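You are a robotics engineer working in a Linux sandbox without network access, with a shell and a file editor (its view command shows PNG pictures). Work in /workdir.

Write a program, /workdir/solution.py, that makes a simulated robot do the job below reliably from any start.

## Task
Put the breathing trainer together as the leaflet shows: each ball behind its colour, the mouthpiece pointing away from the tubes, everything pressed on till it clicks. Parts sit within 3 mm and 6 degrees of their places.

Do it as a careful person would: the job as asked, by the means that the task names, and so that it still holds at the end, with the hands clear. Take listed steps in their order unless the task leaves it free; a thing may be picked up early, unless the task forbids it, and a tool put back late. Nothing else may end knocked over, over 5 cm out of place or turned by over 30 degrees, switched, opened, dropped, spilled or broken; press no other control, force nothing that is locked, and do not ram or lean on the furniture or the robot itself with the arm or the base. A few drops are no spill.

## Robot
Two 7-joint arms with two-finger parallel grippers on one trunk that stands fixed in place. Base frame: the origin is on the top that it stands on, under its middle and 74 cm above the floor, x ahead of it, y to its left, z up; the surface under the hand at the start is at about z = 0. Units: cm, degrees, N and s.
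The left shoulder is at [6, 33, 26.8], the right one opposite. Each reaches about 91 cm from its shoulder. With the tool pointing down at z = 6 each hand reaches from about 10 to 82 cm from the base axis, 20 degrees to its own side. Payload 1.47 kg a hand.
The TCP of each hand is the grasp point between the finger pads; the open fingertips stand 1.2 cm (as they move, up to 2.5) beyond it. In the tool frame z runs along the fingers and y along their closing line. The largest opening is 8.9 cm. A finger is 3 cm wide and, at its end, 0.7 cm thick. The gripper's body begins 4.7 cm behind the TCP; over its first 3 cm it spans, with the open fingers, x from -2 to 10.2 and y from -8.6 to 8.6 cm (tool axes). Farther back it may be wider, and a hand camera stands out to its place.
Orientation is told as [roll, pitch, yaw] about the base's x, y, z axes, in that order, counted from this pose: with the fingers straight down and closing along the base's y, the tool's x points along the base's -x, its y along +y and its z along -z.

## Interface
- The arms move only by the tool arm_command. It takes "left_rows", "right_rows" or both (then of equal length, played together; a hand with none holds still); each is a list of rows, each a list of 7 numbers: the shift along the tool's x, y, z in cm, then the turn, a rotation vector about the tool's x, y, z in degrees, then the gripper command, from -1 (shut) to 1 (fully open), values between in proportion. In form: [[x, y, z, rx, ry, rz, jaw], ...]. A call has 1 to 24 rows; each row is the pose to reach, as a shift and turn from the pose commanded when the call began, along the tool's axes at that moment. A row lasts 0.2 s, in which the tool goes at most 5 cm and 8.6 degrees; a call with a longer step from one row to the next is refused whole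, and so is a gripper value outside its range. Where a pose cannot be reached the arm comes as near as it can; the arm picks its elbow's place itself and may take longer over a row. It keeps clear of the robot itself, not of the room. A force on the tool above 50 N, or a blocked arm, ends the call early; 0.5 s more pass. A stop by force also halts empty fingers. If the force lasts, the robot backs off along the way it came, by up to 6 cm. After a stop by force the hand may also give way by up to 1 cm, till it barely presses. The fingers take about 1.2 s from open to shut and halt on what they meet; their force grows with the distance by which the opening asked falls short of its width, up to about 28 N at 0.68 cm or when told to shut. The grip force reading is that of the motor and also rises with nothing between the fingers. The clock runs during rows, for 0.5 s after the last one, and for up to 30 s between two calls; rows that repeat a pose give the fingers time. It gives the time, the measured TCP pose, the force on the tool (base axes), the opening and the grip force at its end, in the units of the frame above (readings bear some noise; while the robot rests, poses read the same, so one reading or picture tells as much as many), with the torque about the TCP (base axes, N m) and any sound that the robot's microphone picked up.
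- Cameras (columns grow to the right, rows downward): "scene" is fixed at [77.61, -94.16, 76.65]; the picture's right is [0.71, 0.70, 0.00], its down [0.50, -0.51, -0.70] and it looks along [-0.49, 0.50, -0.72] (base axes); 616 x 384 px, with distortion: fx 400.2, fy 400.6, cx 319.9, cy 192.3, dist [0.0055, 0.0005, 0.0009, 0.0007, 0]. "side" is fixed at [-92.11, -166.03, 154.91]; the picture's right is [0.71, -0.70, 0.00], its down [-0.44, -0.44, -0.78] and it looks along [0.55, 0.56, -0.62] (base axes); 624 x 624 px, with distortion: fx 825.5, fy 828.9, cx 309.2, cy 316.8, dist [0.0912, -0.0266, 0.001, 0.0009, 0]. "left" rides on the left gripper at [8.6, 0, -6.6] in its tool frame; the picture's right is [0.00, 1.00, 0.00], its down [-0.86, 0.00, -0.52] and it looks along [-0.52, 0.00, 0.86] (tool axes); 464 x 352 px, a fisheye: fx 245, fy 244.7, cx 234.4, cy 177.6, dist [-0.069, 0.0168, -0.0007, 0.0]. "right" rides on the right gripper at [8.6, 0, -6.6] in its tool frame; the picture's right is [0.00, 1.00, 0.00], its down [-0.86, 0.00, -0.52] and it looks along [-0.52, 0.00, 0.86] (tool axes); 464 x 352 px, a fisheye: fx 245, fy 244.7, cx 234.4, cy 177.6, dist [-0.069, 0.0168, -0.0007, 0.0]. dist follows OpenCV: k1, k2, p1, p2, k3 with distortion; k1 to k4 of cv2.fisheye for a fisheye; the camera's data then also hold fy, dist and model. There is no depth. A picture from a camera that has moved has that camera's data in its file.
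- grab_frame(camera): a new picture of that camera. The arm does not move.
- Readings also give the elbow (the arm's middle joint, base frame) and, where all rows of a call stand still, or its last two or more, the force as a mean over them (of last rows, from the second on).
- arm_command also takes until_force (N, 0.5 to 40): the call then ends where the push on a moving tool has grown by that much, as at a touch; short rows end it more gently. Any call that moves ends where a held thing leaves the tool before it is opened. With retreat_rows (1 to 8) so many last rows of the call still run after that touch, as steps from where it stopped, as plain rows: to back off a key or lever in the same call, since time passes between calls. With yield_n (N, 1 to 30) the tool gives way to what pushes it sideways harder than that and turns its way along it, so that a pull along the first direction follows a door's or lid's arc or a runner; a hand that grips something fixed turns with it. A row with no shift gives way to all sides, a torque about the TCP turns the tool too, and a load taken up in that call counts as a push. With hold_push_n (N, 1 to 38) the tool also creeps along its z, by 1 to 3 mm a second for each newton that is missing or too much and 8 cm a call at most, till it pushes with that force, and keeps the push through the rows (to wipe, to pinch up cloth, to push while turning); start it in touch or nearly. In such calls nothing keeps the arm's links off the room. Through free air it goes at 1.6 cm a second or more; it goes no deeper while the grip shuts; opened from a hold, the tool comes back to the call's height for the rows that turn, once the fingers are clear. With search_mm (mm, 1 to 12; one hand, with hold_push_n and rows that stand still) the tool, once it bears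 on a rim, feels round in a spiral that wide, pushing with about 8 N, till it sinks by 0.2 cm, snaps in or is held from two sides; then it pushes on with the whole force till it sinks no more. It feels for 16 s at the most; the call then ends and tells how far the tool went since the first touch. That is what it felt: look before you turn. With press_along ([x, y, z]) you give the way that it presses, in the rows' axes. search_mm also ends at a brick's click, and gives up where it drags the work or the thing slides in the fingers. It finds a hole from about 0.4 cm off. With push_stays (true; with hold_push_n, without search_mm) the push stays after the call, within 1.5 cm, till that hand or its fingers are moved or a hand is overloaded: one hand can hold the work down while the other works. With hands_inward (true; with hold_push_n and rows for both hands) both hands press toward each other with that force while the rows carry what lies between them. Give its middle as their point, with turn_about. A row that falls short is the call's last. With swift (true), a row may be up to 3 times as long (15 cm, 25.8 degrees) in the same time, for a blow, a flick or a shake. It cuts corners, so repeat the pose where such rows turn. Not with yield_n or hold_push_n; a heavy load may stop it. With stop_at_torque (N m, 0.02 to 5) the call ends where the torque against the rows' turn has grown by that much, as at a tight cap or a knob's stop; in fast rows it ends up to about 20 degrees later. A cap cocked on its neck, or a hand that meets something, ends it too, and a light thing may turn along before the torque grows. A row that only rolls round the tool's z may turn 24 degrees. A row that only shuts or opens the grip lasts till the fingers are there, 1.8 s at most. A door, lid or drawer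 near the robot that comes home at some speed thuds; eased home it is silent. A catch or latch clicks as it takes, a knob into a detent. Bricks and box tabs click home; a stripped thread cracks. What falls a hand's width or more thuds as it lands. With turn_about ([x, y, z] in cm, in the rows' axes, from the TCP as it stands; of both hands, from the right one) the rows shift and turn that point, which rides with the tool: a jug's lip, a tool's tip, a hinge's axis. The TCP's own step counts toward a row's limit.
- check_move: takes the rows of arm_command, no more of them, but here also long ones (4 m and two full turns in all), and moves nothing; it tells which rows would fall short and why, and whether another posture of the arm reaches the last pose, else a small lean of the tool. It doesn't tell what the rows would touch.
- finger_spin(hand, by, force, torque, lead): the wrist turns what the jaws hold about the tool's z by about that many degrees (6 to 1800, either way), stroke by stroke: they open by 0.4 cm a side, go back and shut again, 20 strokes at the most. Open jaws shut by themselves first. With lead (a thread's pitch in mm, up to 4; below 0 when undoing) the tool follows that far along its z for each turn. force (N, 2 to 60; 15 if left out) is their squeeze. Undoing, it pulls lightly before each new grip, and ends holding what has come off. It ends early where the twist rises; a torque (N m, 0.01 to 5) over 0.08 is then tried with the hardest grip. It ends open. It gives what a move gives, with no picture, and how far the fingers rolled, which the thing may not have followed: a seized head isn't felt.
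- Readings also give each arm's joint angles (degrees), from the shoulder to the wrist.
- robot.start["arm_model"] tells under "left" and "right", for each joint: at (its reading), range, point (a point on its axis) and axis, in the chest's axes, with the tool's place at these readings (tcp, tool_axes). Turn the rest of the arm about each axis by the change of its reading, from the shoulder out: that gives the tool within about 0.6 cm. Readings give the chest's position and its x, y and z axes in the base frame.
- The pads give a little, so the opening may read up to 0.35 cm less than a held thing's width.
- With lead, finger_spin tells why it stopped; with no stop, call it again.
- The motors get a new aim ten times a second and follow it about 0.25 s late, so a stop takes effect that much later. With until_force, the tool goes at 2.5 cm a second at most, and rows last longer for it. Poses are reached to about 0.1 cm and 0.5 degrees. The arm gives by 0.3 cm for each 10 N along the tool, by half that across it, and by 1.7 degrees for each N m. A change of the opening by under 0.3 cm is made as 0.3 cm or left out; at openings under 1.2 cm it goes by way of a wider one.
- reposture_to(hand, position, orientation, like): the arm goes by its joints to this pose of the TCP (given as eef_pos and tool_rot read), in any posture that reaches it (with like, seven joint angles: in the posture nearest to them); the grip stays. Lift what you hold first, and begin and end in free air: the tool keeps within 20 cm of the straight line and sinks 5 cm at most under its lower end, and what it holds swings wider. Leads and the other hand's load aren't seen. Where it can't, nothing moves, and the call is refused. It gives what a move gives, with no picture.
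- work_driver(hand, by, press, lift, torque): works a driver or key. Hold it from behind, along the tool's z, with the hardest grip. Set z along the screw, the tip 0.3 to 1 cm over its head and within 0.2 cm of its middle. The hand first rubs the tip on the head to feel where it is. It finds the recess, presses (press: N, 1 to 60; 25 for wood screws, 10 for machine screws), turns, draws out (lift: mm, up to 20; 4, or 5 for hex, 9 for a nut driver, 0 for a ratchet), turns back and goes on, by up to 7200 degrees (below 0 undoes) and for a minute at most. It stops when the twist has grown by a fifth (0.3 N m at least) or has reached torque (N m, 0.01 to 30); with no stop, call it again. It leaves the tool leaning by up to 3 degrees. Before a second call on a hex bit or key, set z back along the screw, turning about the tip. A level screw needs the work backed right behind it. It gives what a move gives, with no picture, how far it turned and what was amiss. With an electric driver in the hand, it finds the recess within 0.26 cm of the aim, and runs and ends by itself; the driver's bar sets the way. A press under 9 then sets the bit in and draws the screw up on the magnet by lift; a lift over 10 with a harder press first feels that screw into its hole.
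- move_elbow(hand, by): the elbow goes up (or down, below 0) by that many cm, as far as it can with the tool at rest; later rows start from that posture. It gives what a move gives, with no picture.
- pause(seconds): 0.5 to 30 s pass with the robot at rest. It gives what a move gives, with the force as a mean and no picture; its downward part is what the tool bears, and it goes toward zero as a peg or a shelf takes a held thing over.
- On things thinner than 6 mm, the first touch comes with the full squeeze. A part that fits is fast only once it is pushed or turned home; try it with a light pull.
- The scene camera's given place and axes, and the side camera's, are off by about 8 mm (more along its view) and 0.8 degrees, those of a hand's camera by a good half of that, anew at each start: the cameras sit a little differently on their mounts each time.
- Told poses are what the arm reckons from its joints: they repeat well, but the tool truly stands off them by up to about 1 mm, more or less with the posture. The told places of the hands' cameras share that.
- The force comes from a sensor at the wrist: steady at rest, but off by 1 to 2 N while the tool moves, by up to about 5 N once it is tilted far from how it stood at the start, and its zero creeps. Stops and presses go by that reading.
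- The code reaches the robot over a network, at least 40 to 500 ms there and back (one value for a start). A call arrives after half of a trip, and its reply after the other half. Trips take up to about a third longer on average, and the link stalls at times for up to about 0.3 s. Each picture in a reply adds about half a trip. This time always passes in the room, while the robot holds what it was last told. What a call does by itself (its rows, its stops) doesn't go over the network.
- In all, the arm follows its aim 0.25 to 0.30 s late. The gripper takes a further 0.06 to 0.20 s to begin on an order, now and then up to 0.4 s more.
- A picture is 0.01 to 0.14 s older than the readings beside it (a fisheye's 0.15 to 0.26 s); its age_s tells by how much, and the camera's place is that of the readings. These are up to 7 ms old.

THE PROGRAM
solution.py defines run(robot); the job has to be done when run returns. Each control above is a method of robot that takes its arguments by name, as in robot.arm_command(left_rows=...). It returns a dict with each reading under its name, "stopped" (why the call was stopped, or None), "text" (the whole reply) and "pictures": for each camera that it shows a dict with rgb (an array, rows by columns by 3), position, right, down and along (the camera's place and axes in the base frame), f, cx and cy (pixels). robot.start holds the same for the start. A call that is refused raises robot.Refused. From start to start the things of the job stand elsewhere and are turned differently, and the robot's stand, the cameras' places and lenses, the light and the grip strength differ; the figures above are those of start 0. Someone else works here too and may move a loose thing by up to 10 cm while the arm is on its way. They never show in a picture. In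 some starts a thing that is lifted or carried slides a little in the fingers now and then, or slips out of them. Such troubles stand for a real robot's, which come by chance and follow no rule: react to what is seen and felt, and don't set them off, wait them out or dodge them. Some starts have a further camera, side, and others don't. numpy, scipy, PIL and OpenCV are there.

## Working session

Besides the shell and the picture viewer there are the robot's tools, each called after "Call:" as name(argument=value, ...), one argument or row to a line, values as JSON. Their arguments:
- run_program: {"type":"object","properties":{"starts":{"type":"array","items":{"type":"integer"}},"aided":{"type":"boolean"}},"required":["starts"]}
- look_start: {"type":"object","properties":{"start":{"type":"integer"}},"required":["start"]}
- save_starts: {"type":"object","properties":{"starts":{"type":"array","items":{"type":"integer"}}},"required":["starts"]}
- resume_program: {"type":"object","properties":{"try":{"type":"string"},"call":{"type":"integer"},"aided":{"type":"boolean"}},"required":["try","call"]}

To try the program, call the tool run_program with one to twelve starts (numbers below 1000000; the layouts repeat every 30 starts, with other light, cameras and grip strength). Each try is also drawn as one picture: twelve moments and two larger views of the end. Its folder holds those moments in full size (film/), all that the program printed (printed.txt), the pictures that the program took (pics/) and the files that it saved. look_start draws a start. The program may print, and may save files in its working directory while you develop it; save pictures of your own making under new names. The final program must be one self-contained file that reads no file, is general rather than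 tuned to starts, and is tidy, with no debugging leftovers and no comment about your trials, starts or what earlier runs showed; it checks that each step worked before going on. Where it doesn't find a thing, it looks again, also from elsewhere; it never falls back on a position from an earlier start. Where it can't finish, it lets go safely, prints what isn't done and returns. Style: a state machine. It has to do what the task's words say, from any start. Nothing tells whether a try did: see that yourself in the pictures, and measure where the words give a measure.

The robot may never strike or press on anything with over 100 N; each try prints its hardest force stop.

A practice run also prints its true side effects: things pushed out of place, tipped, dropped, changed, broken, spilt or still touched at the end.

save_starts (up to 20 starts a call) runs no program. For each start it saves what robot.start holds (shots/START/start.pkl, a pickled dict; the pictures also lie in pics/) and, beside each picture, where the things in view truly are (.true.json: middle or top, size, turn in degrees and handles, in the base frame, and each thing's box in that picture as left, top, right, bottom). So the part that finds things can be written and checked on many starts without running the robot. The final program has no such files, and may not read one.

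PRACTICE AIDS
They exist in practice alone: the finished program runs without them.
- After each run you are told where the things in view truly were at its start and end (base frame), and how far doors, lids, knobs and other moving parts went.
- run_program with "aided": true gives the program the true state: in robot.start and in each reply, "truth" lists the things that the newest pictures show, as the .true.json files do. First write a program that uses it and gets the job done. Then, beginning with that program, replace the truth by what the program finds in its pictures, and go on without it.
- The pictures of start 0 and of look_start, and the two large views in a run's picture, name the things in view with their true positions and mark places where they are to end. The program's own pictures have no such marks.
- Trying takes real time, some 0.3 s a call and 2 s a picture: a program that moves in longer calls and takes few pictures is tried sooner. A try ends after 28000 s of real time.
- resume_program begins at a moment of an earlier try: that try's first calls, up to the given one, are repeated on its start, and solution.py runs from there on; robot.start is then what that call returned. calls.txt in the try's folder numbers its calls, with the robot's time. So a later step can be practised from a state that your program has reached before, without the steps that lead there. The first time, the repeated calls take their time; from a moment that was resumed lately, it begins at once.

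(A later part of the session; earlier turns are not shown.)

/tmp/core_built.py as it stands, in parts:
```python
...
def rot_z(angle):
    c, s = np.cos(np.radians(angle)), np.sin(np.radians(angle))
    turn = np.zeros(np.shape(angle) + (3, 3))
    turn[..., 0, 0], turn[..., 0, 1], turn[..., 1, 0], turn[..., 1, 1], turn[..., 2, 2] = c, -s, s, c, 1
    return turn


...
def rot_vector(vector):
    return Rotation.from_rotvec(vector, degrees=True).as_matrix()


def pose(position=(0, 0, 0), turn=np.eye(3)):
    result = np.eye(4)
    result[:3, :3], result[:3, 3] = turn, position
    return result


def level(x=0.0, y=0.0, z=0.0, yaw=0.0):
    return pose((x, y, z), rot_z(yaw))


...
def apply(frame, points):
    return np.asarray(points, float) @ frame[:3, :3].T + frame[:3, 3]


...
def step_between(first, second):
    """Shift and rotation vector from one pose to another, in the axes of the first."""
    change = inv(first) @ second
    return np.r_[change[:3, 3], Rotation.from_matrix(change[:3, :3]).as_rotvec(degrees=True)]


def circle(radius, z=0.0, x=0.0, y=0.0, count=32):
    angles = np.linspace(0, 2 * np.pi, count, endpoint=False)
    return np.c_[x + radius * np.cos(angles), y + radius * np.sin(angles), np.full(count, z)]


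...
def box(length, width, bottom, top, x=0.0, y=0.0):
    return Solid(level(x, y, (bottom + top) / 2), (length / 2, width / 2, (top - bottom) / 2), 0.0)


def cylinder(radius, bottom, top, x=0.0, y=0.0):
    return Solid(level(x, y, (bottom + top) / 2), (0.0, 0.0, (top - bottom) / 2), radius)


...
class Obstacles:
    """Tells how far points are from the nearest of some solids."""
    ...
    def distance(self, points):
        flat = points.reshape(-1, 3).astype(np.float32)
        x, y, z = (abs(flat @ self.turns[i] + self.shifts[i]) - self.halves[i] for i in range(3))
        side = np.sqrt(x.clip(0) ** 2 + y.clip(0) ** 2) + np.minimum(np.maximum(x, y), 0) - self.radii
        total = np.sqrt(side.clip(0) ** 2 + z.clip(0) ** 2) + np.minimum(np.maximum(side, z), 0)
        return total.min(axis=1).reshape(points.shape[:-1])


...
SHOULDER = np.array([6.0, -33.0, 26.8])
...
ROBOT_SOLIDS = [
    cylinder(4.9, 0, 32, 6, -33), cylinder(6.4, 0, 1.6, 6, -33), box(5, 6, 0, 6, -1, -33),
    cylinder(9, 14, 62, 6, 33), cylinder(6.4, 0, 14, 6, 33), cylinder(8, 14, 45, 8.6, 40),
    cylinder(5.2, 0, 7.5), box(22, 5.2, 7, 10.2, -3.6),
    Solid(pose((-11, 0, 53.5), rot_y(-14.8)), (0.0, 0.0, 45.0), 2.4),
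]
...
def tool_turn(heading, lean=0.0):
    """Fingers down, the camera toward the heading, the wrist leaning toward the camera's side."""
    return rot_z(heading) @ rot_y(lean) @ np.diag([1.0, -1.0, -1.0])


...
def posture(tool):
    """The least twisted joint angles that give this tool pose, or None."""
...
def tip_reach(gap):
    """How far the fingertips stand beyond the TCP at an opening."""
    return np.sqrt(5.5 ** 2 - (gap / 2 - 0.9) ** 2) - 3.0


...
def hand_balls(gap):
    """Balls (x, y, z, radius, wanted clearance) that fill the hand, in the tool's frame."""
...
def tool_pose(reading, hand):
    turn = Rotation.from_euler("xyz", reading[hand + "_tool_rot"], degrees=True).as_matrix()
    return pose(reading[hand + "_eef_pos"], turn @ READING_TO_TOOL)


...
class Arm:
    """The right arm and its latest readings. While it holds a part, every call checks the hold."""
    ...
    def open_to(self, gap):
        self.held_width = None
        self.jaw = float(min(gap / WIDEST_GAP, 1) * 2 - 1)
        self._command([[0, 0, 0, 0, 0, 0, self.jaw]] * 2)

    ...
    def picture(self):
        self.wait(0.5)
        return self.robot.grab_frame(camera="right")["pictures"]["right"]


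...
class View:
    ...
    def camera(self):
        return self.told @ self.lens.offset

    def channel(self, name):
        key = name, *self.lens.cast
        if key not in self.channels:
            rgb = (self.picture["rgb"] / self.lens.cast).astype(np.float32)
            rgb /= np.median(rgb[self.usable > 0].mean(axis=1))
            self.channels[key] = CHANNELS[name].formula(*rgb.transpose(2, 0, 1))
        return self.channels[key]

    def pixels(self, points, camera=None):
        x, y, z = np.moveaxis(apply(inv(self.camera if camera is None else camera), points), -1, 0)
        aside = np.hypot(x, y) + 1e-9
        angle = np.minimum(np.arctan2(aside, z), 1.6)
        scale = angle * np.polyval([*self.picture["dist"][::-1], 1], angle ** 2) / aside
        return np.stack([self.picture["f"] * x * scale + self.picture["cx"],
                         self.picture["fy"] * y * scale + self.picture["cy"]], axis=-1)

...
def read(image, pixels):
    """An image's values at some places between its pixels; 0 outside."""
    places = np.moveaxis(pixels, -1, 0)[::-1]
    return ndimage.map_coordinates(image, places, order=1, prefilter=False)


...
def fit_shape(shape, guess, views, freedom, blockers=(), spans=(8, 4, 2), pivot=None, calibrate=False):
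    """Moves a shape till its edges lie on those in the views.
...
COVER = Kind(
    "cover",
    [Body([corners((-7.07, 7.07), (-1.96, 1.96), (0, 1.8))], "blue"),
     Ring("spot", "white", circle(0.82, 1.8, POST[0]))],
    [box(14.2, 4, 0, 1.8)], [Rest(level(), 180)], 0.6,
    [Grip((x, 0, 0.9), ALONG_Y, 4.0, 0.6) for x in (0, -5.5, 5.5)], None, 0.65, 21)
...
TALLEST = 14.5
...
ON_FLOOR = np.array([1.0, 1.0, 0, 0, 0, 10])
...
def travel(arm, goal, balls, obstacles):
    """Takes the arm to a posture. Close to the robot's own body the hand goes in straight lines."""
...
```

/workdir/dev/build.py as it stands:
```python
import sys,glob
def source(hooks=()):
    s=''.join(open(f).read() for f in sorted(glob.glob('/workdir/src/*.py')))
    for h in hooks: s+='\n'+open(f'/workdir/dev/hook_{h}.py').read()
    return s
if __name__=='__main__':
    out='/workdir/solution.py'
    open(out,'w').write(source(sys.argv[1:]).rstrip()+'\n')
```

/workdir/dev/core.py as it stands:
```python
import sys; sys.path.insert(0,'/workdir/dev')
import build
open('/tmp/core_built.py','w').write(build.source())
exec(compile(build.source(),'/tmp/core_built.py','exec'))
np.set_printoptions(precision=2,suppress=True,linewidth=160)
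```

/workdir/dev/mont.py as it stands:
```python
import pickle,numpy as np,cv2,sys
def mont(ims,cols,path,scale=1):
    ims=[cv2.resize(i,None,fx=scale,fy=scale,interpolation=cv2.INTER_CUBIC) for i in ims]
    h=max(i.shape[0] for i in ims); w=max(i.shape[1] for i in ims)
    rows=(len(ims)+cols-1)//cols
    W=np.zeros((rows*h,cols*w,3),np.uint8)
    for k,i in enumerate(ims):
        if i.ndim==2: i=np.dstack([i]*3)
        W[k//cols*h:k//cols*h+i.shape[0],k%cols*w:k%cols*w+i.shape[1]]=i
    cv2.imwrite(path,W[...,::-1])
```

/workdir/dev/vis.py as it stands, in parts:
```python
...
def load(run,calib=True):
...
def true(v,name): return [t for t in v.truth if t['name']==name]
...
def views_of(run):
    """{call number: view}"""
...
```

```bash
cd /workdir; cut -c1-900 runs/029_start125/out.txt | head -8
```

```text
case -54 -54 0 [-54.         -76.87168102  -0.         171.25074447   0.
  85.62093654   0.        ]
13 {'stopped': None, 'text': 'right hand would fall short: row 6, 7, 8, 9 (row 6: joint 2, 4 at its end (1 is at the shoulder); short by 2.1 cm and 0.0 degrees; another posture of the arm reaches the last pose)', 'right hand would fall short': 'row 6, 7, 8, 9 (row 6: joint 2, 4 at its end (1 is at the shoulder); short by 2.1 cm and 0.0 degrees; another posture of the arm reaches the last pose)'}
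12 {'stopped': None, 'text': "right hand would fall short: row 1, 2, 3, 4, 5, 6, 7, 8, 9 (row 1: the arm would meet the robot's body; short by 0.7 cm and 0.0 degrees; no clear posture reaches the last pose from here; it does with the tool turned by [2.0, 15.0, 0.0] degrees about the base axes)", 'right hand would fall short': "row 1, 2, 3, 4, 5, 6, 7, 8, 9 (row 1: the arm would meet the robot's body; short by 0.7 cm and 0.0 degrees; no clear posture reaches the last pose from here; it does with the tool turned by [2.0, 15.0, 0.0] degrees about the base axes)"}
11 {'stopped': None, 'text': "right hand would fall short: row 1, 2, 3, 4, 5, 6, 7, 8, 9 (row 1: the arm would meet the robot's body; short by 1.7 cm and 0.0 degrees; no clear posture reaches the last pose from here; it does with the tool turned by [2.0, 15.0, 0.0] degrees about the base axes)", 'right hand would fall short': "row 1, 2, 3, 4, 5, 6, 7, 8, 9 (row 1: the arm would meet the robot's body; short by 1.7 cm and 0.0 degrees; no clear posture reaches the last pose from here; it does with the tool turned by [2.0, 15.0, 0.0] degrees about the base axes)"}
10 {'stopped': None, 'text': "right hand would fall short: row 1, 2, 3, 4, 5, 6, 7, 8, 9 (row 1: the arm would meet the robot's body; short by 2.8 cm and 0.0 degrees; no clear posture reaches the last pose from here; it does with the tool turned by [5.0, 30.0, 0.0] degrees about the base axes)", 'right hand would fall short': "row 1, 2, 3, 4, 5, 6, 7, 8, 9 (row 1: the arm would meet the robot's body; short by 2.8 cm and 0.0 degrees; no clear posture reaches the last pose from here; it does with the tool turned by [5.0, 30.0, 0.0] degrees about the base axes)"}
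9 {'stopped': None, 'text': "right hand would fall short: row 1, 2, 3, 4, 5, 6, 7, 8, 9 (row 1: the arm would meet the robot's body; short by 3.7 cm and 0.0 degrees; no clear posture reaches the last pose from here)", 'right hand would fall short': "row 1, 2, 3, 4, 5, 6, 7, 8, 9 (row 1: the arm would meet the robot's body; short by 3.7 cm and 0.0 degrees; no clear posture reaches the last pose from here)"}
8 {'stopped': None, 'text': "right hand would fall short: row 1, 2, 3, 4, 5, 6, 7, 8, 9 (row 1: the arm would meet the robot's body; short by 4.7 cm and 0.0 degrees; no clear posture reaches the last pose from here)", 'right hand would fall short': "row 1, 2, 3, 4, 5, 6, 7, 8, 9 (row 1: the arm would meet the robot's body; short by 4.7 cm and 0.0 degrees; no clear posture reaches the last pose from here)"}
```

View /workdir/shots/5/pics/000_scene.png

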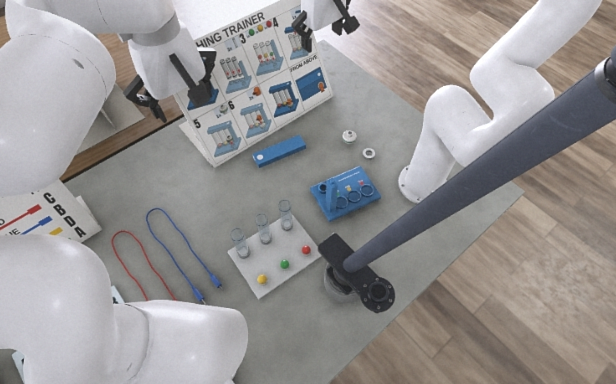

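```bash
cd /workdir; python3 - <<'E'
import re
for l in open('runs/029_start125/out.txt'):
    if l.startswith('case'): print(l.strip()[:30]); continue
    m=re.search(r"'text': .(.*?).(, 'right|})",l)
    if m: print(l.split()[0],m[1].replace('right hand would fall short: ','').replace(' the last pose','')[:170])
E
```

```text
case -54 -54 0 [-54.         -
13 row 6, 7, 8, 9 (row 6: joint 2, 4 at its end (1 is at the shoulder); short by 2.1 cm and 0.0 degrees; another posture of the arm reaches)
12 row 1, 2, 3, 4, 5, 6, 7, 8, 9 (row 1: the arm would meet the robot's body; short by 0.7 cm and 0.0 degrees; no clear posture reaches from here; it does with the tool turn
11 row 1, 2, 3, 4, 5, 6, 7, 8, 9 (row 1: the arm would meet the robot's body; short by 1.7 cm and 0.0 degrees; no clear posture reaches from here; it does with the tool turn
10 row 1, 2, 3, 4, 5, 6, 7, 8, 9 (row 1: the arm would meet the robot's body; short by 2.8 cm and 0.0 degrees; no clear posture reaches from here; it does with the tool turn
9 row 1, 2, 3, 4, 5, 6, 7, 8, 9 (row 1: the arm would meet the robot's body; short by 3.7 cm and 0.0 degrees; no clear posture reaches from here)
8 row 1, 2, 3, 4, 5, 6, 7, 8, 9 (row 1: the arm would meet the robot's body; short by 4.7 cm and 0.0 degrees; no clear posture reaches from here)
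case -54 126 -30 [  12.8938609
13 every row is in reach', 'every row is in reach': '
12 row 2, 3, 4, 5, 6, 7, 8, 9 (row 2: the arm would meet the robot's body; short by 2.0 cm and 0.0 degrees; no clear posture reaches from here; it does with the tool turned 
11 row 1, 2, 3, 4, 5, 6, 7, 8, 9 (row 1: the arm would meet the robot's body; short by 1.1 cm and 0.0 degrees; no clear posture reaches from here; it does with the tool turn
10 row 1, 2, 3, 4, 5, 6, 7, 8, 9 (row 1: the arm would meet the robot's body; short by 2.2 cm and 0.0 degrees; no clear posture reaches from here; it does with the tool turn
9 row 1, 2, 3, 4, 5, 6, 7, 8, 9 (row 1: the arm would meet the robot's body; short by 3.1 cm and 0.0 degrees; no clear posture reaches from here)
8 row 1, 2, 3, 4, 5, 6, 7, 8, 9 (row 1: the arm would meet the robot's body; short by 4.2 cm and 0.0 degrees; no clear posture reaches from here)
case -54 -54 30 [-5.40000000e+
13 every row is in reach', 'every row is in reach': '
12 every row is in reach', 'every row is in reach': '
11 every row is in reach', 'every row is in reach': '
10 row 6, 7, 8, 9 (row 6: the arm would meet the robot's body; short by 1.4 cm and 0.0 degrees; another posture of the arm reaches)
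9 row 2, 3, 4, 5, 6, 7, 8, 9 (row 2: the arm would meet the robot's body; short by 1.2 cm and 0.0 degrees; no clear posture reaches from here)
8 row 1, 2, 3, 4, 5, 6, 7, 8, 9 (row 1: the arm would meet the robot's body; short by 0.9 cm and 0.0 degrees; no clear posture reaches from here)
case 0 0 0 [-7.01670930e-15 -7
13 row 4, 5, 6, 7, 8, 9 (row 4: the arm would meet the robot's body; short by 0.9 cm and 0.0 degrees; another posture of the arm reaches)
12 row 1, 2, 3, 4, 5, 6, 7, 8, 9 (row 1: the arm would meet the robot's body; short by 0.8 cm and 0.0 degrees; no clear posture reaches from here; it does with the tool turn
11 row 1, 2, 3, 4, 5, 6, 7, 8, 9 (row 1: the arm would meet the robot's body; short by 1.8 cm and 0.0 degrees; no clear posture reaches from here; it does with the tool turn
10 row 1, 2, 3, 4, 5, 6, 7, 8, 9 (row 1: the arm would meet the robot's body; short by 2.7 cm and 0.0 degrees; no clear posture reaches from here; it does with the tool turn
9 row 1, 2, 3, 4, 5, 6, 7, 8, 9 (row 1: the arm would meet the robot's body; short by 3.8 cm and 0.0 degrees; no clear posture reaches from here)
8 row 1, 2, 3, 4, 5, 6, 7, 8, 9 (row 1: the arm would meet the robot's body; short by 4.7 cm and 0.0 degrees; no clear posture reaches from here)
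case -90 -90 0 [-90.         -
13 row 4, 5, 6, 7, 8, 9 (row 4: the arm would meet the robot's body; short by 0.9 cm and 0.0 degrees; another posture of the arm reaches)
12 row 1, 2, 3, 4, 5, 6, 7, 8, 9 (row 1: the arm would meet the robot's body; short by 2.0 cm and 0.0 degrees; another posture of the arm reaches)
11 row 1, 2, 3, 4, 5, 6, 7, 8, 9 (row 1: the arm would meet the robot's body; short by 3.0 cm and 0.0 degrees; no clear posture reaches from here; it does with the tool turn
10 row 1, 2, 3, 4, 5, 6, 7, 8, 9 (row 1: the arm would meet the robot's body; short by 3.1 cm and 0.0 degrees; no clear posture reaches from here; it does with the tool turn
9 row 1, 2, 3, 4, 5, 6, 7, 8, 9 (row 1: the arm would meet the robot's body; short by 5.0 cm and 0.0 degrees; no clear posture reaches from here; it does with the tool turn
8 row 1, 2, 3, 4, 5, 6, 7, 8, 9 (row 1: the arm would meet the robot's body; short by 4.5 cm and 0.0 degrees; no clear posture reaches from here)
```

```bash
cd /workdir/dev; cat > hook_probe.py <<'E'
def run(robot):
    arm=Arm(robot); out=open('out.txt','w')
    obst=Obstacles(ROBOT_SOLIDS+[box(300,300,-5,TALLEST)])
    arm.open_to(0)
    for az in (-54,0,-100,45):
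        d=rot_z(az)[:,0]
        T=pose(np.r_[SHOULDER[:2],22]+d*18,tool_turn(az,50))
        q=posture(T)
        if q is None: continue
        try: travel(arm,q,hand_balls(0),obst)
        except Trouble as e: print(e,file=out); continue
        tip=np.array([-1.5,0,tip_reach(0)])
        for z in (26,22,19,17,15.5,14,12,10,8,6,4,2.6):
            def at(r): return pose(np.r_[SHOULDER[:2],z]+d*r-T[:3,:3]@tip,T[:3,:3])
            rs=np.r_[12,np.arange(9.4,5.0,-0.2)]
            rows=[[*map(float,step_between(arm.tool,at(r))),arm.jaw] for r in rs]
            t=robot.check_move(right_rows=rows)['text']
            m=re.search(r'\(row (\d+): (.*?); short by ([\d.]+)',t)
            print(az,z,(round(rs[int(m[1])-1],1),m[2][-12:],m[3]) if m else t,file=out)
E
cd ..; python3 dev/build.py probe
```

```text
(no output)
```

Call:
resume_program(
  try="028_start125",
  call=5,
)

```text
start 125: the program ran to its end; ended at 33 s after 53 calls; force stops 0; side effects: none; picture: runs/030_start125/film.png
truly, at the start (base frame, cm): trainer base middle [16.9, -15.5, 6.9], turned 76.0 degrees; red ball middle [11.2, 2.4, 1.7], turned 175.0 degrees; yellow ball middle [12.2, 14.4, 1.7], turned 175.0 degrees; green ball middle [11.7, 8.4, 1.7], turned 175.0 degrees; clear tube middle [20.2, 13.7, 6.4], turned 175.0 degrees; clear tube middle [19.7, 7.7, 6.4], turned 175.0 degrees; clear tube middle [19.1, 1.7, 6.4], turned 175.0 degrees; trainer cover middle [38.4, -10.9, 0.9], turned 78.0 degrees; air filter middle [28.9, -28.1, 1.9], turned -111.0 degrees; mouthpiece middle [11.9, -41.1, 1.2], turned 112.0 degrees; leaflet middle [54.6, -15.5, 13.3], turned -91.0 degrees; blue lead middle [33.5, 24.7, 0.2]; peg drainer middle [15.7, 8.1, 1.0],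 turned -95.0 degrees; filter holder middle [22.0, -29.0, 0.5], turned -90.0 degrees; blue plug middle [18.7, 22.4, 0.6], turned -90.0 degrees; blue plug middle [18.7, 27.0, 0.6], turned -90.0 degrees
truly, at the end (base frame, cm): trainer base middle [16.9, -15.5, 6.9], turned 76.0 degrees; red ball middle [11.2, 2.4, 1.7], turned 175.0 degrees; yellow ball middle [12.2, 14.4, 1.7], turned 175.0 degrees; green ball middle [11.7, 8.4, 1.7], turned 175.0 degrees; clear tube middle [20.2, 13.7, 6.4], turned 175.0 degrees; clear tube middle [19.7, 7.7, 6.4], turned 175.0 degrees; clear tube middle [19.1, 1.7, 6.4], turned 175.0 degrees; trainer cover middle [38.4, -10.9, 0.9], turned 78.0 degrees; air filter middle [28.9, -28.1, 1.9], turned -111.0 degrees; mouthpiece middle [11.9, -41.1, 1.2], turned 112.0 degrees; filter holder middle [22.0, -29.0, 0.5], turned -90.0 degrees; peg drainer middle [15.7, 8.1, 1.0], turned -95.0 degrees; leaflet middle [54.6, -15.5, 13.3], turned -91.0 degrees
```

```bash
cd /workdir; sed 's/np.float64//' runs/030_start125/out.txt | paste - - - | cut -c1-200
```

```text
-54 26 ((6.0), "robot's body", '0.4')	-54 22 ((5.4), "robot's body", '0.4')	-54 19 ((6.0), "robot's body", '0.4')
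-54 17 ((6.2), "robot's body", '0.5')	-54 15.5 ((6.6), "robot's body", '0.5')	-54 14 ((6.6), "robot's body", '0.5')
-54 12 ((6.6), "robot's body", '0.5')	-54 10 ((6.6), "robot's body", '0.5')	-54 8 ((7.2), "robot's body", '0.4')
-54 6 ((7.2), "robot's body", '0.4')	-54 4 ((7.2), "robot's body", '0.4')	-54 2.6 ((6.2), "robot's body", '0.4')
0 26 ((6.0), "robot's body", '0.4')	0 22 ((5.4), "robot's body", '0.4')	0 19 ((6.0), "robot's body", '0.4')
0 17 ((6.4), "robot's body", '0.5')	0 15.5 ((6.8), "robot's body", '0.5')	0 14 ((6.8), "robot's body", '0.4')
0 12 ((6.8), "robot's body", '0.4')	0 10 ((7.2), "robot's body", '0.3')	0 8 ((8.0), "robot's body", '0.4')
0 6 ((8.0), "robot's body", '0.4')	0 4 ((8.0), "robot's body", '0.3')	0 2.6 ((7.0), "robot's body", '0.4')
-100 26 ((6.0), "robot's body", '0.4')	-100 22 ((5.4), "robot's body", '0.4')	-100 19 ((6.0), "robot's body", '0.4')
-100 17 ((5.6), "robot's body", '0.4')	-100 15.5 ((5.8), "robot's body", '0.5')	-100 14 ((5.8), "robot's body", '0.5')
-100 12 ((5.8), "robot's body", '0.5')	-100 10 ((6.0), "robot's body", '0.3')	-100 8 ((6.2), "robot's body", '0.4')
-100 6 ((6.2), "robot's body", '0.4')	-100 4 ((6.2), "robot's body", '0.4')	-100 2.6 ((5.2), "robot's body", '0.5')
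45 26 ((6.0), "robot's body", '0.3')	45 22 ((5.4), "robot's body", '0.4')	45 19 ((6.0), "robot's body", '0.4')
45 17 ((6.0), "robot's body", '0.4')	45 15.5 ((6.2), "robot's body", '0.5')	45 14 ((6.2), "robot's body", '0.5')
45 12 ((6.2), "robot's body", '0.4')	45 10 ((6.6), "robot's body", '0.3')	45 8 ((7.4), "robot's body", '0.4')
45 6 ((7.4), "robot's body", '0.4')	45 4 ((7.4), "robot's body", '0.4')	45 2.6 ((6.4), "robot's body", '0.5')
```

```bash
cd /workdir/dev; cat > /tmp/a.py <<'E'
import sys; sys.path.insert(0,'/workdir/dev')
from vis import *
Q=pickle.load(open('/tmp/Q.pkl','rb'))
K=Obstacles([cylinder(6.3,0,32,6,-33),cylinder(6.6,0,17.2,6.5,-33.3),cylinder(6.9,3,10.5,7.4,-33)])
best={}
for run,n,name,q,p,gap,rot in Q:
    if np.hypot(p[0]-6,p[1]+33)>22: continue
    T=tool_pose({'right_eef_pos':p,'right_tool_rot':rot},'right'); b=hand_balls(round(gap,1)); P=apply(T,b[:,:3]); d=K.distance(P)-b[:,3]-b[:,4]; k=d.argmin()
    key=run,name
    if key not in best or d[k]<best[key][0]: best[key]=(round(float(d[k]),2),run,n,name,b[k],P[k])
for v in sorted(best.values(),key=lambda v:v[0])[:22]: print(*v)
E
python3 /tmp/a.py; cat t_plan.py truthscene.py
```

```text
-0.63 028_start125 320 arm_command [-1.5   3.8   2.04  0.    0.12] [  7.6  -39.29  16.68]
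-0.57 028_start155 439 arm_command [-1.5   3.8   2.04  0.    0.12] [  7.65 -39.29  16.75]
0.11 026_start112 881 arm_command [-0.5  -5.71 -5.54  1.2   0.3 ] [ 10.12 -26.24  28.27]
0.17 026_start113 459 reposture_to [  0.   -2.  -10.    3.1   0.5] [ 16.   -31.83  32.26]
0.2 025_start105 481 arm_command [-0.5   6.11 -5.88  1.2   0.3 ] [  9.11 -40.37  29.27]
0.24 026_start113 412 arm_command [-1.5   2.55  2.42  0.    0.12] [ 14.42 -34.84   5.26]
0.4 026_start112 299 reposture_to [-0.5  -1.3  -2.27  1.2   0.3 ] [  2.12 -40.21  32.22]
0.45 025_start109 292 reposture_to [-5.2 -1.2 -8.2  0.6  0.5] [ 11.75 -38.12  32.66]
0.47 016_start31 47 reposture_to [-5.2 -1.2 -8.2  0.6  0.5] [ 11.76 -38.16  32.66]
0.47 025_start101 613 reposture_to [-5.2 -1.2 -8.2  0.6  0.5] [ 11.73 -38.19  32.63]
0.47 025_start105 478 reposture_to [-0.5   5.54 -5.41  1.2   0.3 ] [  9.66 -40.41  28.78]
0.49 012_start46 332 reposture_to [-5.2 -1.2 -8.2  0.6  0.5] [ 11.81 -38.15  32.63]
0.5 025_start107 482 reposture_to [-5.2 -1.2 -8.2  0.6  0.5] [ 11.82 -38.16  32.63]
0.54 012_start46 335 arm_command [-5.2 -1.2 -8.2  0.6  0.5] [ 11.85 -38.16  32.65]
0.75 026_start111 242 reposture_to [  0.    2.  -10.    3.1   0.5] [ 12.11 -24.28  32.25]
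0.77 028_start154 196 arm_command [-1.5  -1.95  2.4   0.    0.12] [ 14.3  -29.37   5.28]
0.8 024_start66 165 arm_command [-1.5   1.9   2.41  0.    0.12] [ 15.15 -31.97   5.31]
0.87 016_start34 130 arm_command [-1.5  -1.9   2.41  0.    0.12] [ 14.49 -29.53   5.29]
0.87 027_start124 142 arm_command [-1.5  -1.9   2.41  0.    0.12] [ 14.47 -29.5    5.31]
0.88 024_start69 266 arm_command [-0.5  -5.79 -5.61  1.2   0.3 ] [ 14.52 -31.34  23.94]
0.9 028_start124 158 arm_command [-1.5  -1.9   2.41  0.    0.12] [ 14.48 -29.45   5.3 ]
0.92 013_start34 163 arm_command [-1.5  -1.9   2.41  0.    0.12] [ 14.55 -29.54   5.23]
from truthscene import *
import time,sys
from multiprocessing import Pool
def desc(v): 
    z=v.tool[:3,2]; return '%d/%.1f'%(between(z,-UP),v.cost)
def one(s):
    sc=scene_of(s)
    if sc.stands is None:
        sheet=level(47,-45,0,0)@pose(turn=rot_y(LEAFLET_TILT)); sc.stands=put(sheet,[box(12,LEAFLET_WIDTH+2,0,LEAFLET_LENGTH,6)])
    ys=[t.pose[1,3] for t in sc.loose]; g=sc.grid; sc.bare=(g.y>min(ys)-6)&(g.y<max(ys)+8)&(g.x<46)
    base=sc.of_kind(BASE)[0]; out=[]; t0=time.time(); steps=leaflet_steps(COLOURS)
    for st in steps:
        th=sc.of_kind(st.kind)[0]
        for k in range(4):
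            P=plan_next(sc,th,steps,())
            if not P: out.append(st.kind.name[:3]+' NONE'); break
            t,r=P.thing,P.route
            if P.to_seat:
                if r.cost>5: out.append(st.kind.name[:3]+' '+desc(r.pick)+'>'+desc(r.place))
                break
            out.append('move %s (%.0f,%.0f,%.0f)>(%.0f,%.0f,%.0f) '%(r.kind.name[:3],*t.pose[:2,3],bearing(t.pose[:3,1])-90,*r.place.part[:2,3],bearing(r.place.part[:3,0]))+desc(r.pick)+'>'+desc(r.place)); t.pose=r.place.part
        sc.take(th); sc.seated.append(st)
    return '%d %.0fs '%(s,time.time()-t0)+' | '.join(out)
if __name__=='__main__':
    for l in Pool(2).imap(one,[int(a) for a in sys.argv[1:]] or range(30)): print(l,flush=True)
from core import *
import json,glob
def truth_of(s):
    T={}
    for f in glob.glob(f'/workdir/shots/{s}/pics/*.true.json'):
        d=json.load(open(f)); d=d if isinstance(d,list) else d.get('things',d)
        for t in d:
            if 'size' in t: T[(t['name'],round(t['centre'][0]),round(t['centre'][1]))]=t
    return list(T.values())
def true_thing(t):
    n=t['name']; c=np.array(t['centre'],float); y=t.get('yaw',0)
    if n=='trainer base': return Thing(BASE,level(c[0],c[1],c[2]-6.85,y))
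    if n=='peg drainer': return Thing(TRAY,level(c[0],c[1],0,y))
    if n=='clear tube': return Thing(TUBE,level(c[0],c[1],c[2]-5.75))
    if 'ball' in n: return Thing(BALLS[n.split()[0]],level(*c))
    if n=='trainer cover': return Thing(COVER,level(c[0],c[1],c[2]-.9,y))
    if n=='air filter': return Thing(FILTER,level(c[0],c[1],c[2]-1.92))
    if n=='mouthpiece':
        if t['tilt']>45: return Thing(MOUTHPIECE,level(c[0],c[1],0,y+171)@MOUTHPIECE.rests[1].pose)
        return Thing(MOUTHPIECE,level(*c,y)@pose((0,1.05,-1.55)))
def scene_of(s):
    sc=Scene(); T=truth_of(s); sc.stands=None
    for t in T:
        th=true_thing(t)
        if th: sc.loose.append(th)
        if t['name']=='leaflet':
            sheet=level(*t['centre'][:2],0,t['yaw']+90)@level(-10.3)@pose(turn=rot_y(LEAFLET_TILT))
            sc.stands=put(sheet,[box(12,LEAFLET_WIDTH+2,0,LEAFLET_LENGTH,6)])
    return sc
```

```bash
cd /workdir/dev; cat > /tmp/a.py <<'E'
import sys; sys.path.insert(0,'/workdir/dev')
from vis import *
V=views_of('028_start154')
ns=[n for n in V if 296<n<430]
print(ns)
print(true(V[424],'trainer cover'))
ims=[cv2.resize(V[n].picture['rgb'],None,fx=1.6,fy=1.6,interpolation=cv2.INTER_CUBIC) for n in (421,424)]
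cv2.imwrite('/tmp/v.png',np.hstack(ims)[...,::-1])
E
python3 /tmp/a.py
```

```text
[301, 304, 307, 310, 313, 316, 319, 322, 325, 328, 331, 334, 338, 342, 345, 348, 351, 354, 357, 360, 363, 366, 369, 372, 376, 380, 383, 386, 389, 392, 395, 398, 401, 404, 407, 410, 414, 417, 421, 424, 428]
[{'name': 'trainer cover', 'centre': [41.4, -77.8, 0.9], 'size': [14.2, 4.0, 1.8], 'yaw': 142.0, 'tilt': 180, 'foot_top_z': [0.0, 1.8]}]
```

View /tmp/v.png

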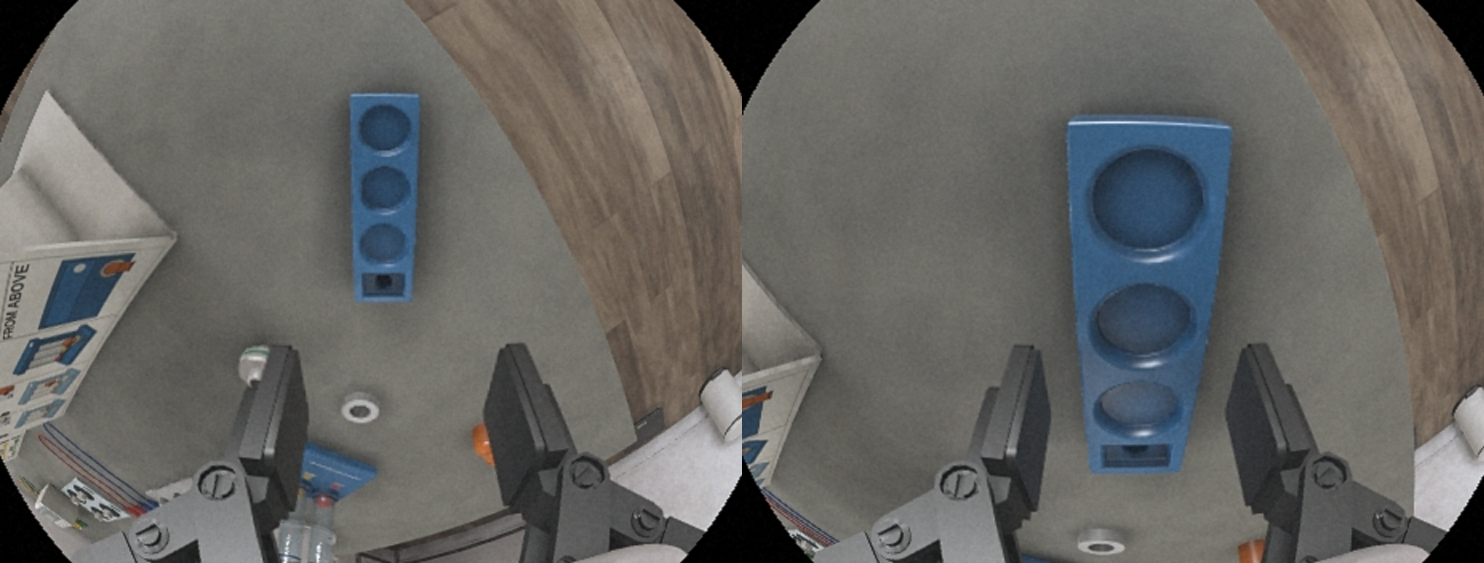

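```bash
cd /workdir/dev; cat > /tmp/a.py <<'E'
import sys; sys.path.insert(0,'/workdir/dev')
from vis import *
V=views_of('028_start154')
F=level(41.4,-77.8,1.8,142)@pose(turn=rot_vector((180,0,0)))
S=[COVER.shape[0]]
ims=[]
for n in (414,417,421,424,456,459,463):
    if n not in V: continue
    v=V[n]; f=fit_shape(S,F,[v],ON_FLOOR); 
    xs=np.arange(-8,8,.025); ys=np.arange(-2.6,2.6,.025); X,Y=np.meshgrid(xs,ys); P=apply(f.pose,np.dstack([X,Y,0*X])); px=v.pixels(P)
    ims.append(np.dstack([read((v.picture['rgb'][...,k]/v.lens.cast[k]*1.5).astype(np.float32),px) for k in range(3)]))
    print(n,f.score,f.seen,v.camera[:3,3]-F[:3,3])
    for ch in ('dark','shade','blue'):
        r=np.arange(1.0,2.0,.1); print('  ',ch,np.array([np.median([read(v.channel(ch),v.pixels(apply(f.pose,circle(q,0,x)))) for x in (-4.9,-1.1,2.7)]) for q in r]))
ims+= [ims[0]*0]*(len(ims)%2)
cv2.imwrite('/tmp/v.png',np.vstack([np.hstack(ims[i:i+2]) for i in range(0,len(ims),2)]).clip(0,255).astype(np.uint8)[...,::-1])
E
python3 /tmp/a.py
```

```text
414 0.9999999999999999 120 [-2.34  0.62 28.69]
   dark [-0.84 -0.82 -0.81 -0.82 -0.89 -1.03 -1.19 -1.29 -1.31 -1.31]
   shade [-0.49 -0.48 -0.47 -0.47 -0.52 -0.6  -0.7  -0.77 -0.77 -0.77]
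   blue [0.44 0.44 0.43 0.44 0.47 0.54 0.61 0.66 0.69 0.71]
417 0.9999999999999999 89 [ -3.18 -16.52  28.63]
   dark [-0.89 -0.9  -0.9  -0.9  -0.94 -1.01 -1.12 -1.22 -1.26 -1.25]
   shade [-0.51 -0.51 -0.51 -0.51 -0.52 -0.57 -0.65 -0.72 -0.73 -0.72]
   blue [0.49 0.49 0.5  0.51 0.53 0.57 0.61 0.66 0.69 0.7 ]
421 0.9999999999999999 120 [ 6.75 -4.51 22.89]
   dark [-0.86 -0.85 -0.86 -0.89 -0.92 -1.   -1.14 -1.26 -1.29 -1.29]
   shade [-0.5  -0.48 -0.49 -0.52 -0.52 -0.58 -0.66 -0.72 -0.73 -0.73]
   blue [0.47 0.46 0.46 0.47 0.51 0.58 0.64 0.71 0.73 0.73]
424 0.9999999999999999 120 [ 6.84 -4.33  9.17]
   dark [-0.9  -0.87 -0.9  -0.95 -0.97 -1.03 -1.11 -1.25 -1.25 -1.26]
   shade [-0.56 -0.54 -0.55 -0.55 -0.58 -0.61 -0.67 -0.75 -0.74 -0.75]
   blue [0.43 0.42 0.41 0.4  0.42 0.49 0.6  0.65 0.66 0.66]
459 0.9999999999999999 120 [-2.32  0.49 28.66]
   dark [-0.85 -0.83 -0.82 -0.82 -0.88 -1.   -1.16 -1.28 -1.31 -1.3 ]
   shade [-0.49 -0.49 -0.47 -0.47 -0.49 -0.57 -0.69 -0.76 -0.78 -0.76]
   blue [0.46 0.45 0.44 0.45 0.48 0.54 0.61 0.67 0.7  0.71]
463 0.9999999999999999 120 [-7.15  4.71 22.89]
   dark [-0.87 -0.85 -0.83 -0.82 -0.83 -0.96 -1.13 -1.24 -1.26 -1.24]
   shade [-0.51 -0.49 -0.48 -0.47 -0.47 -0.56 -0.68 -0.76 -0.76 -0.74]
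   blue [0.47 0.46 0.46 0.45 0.46 0.49 0.55 0.62 0.64 0.64]
```

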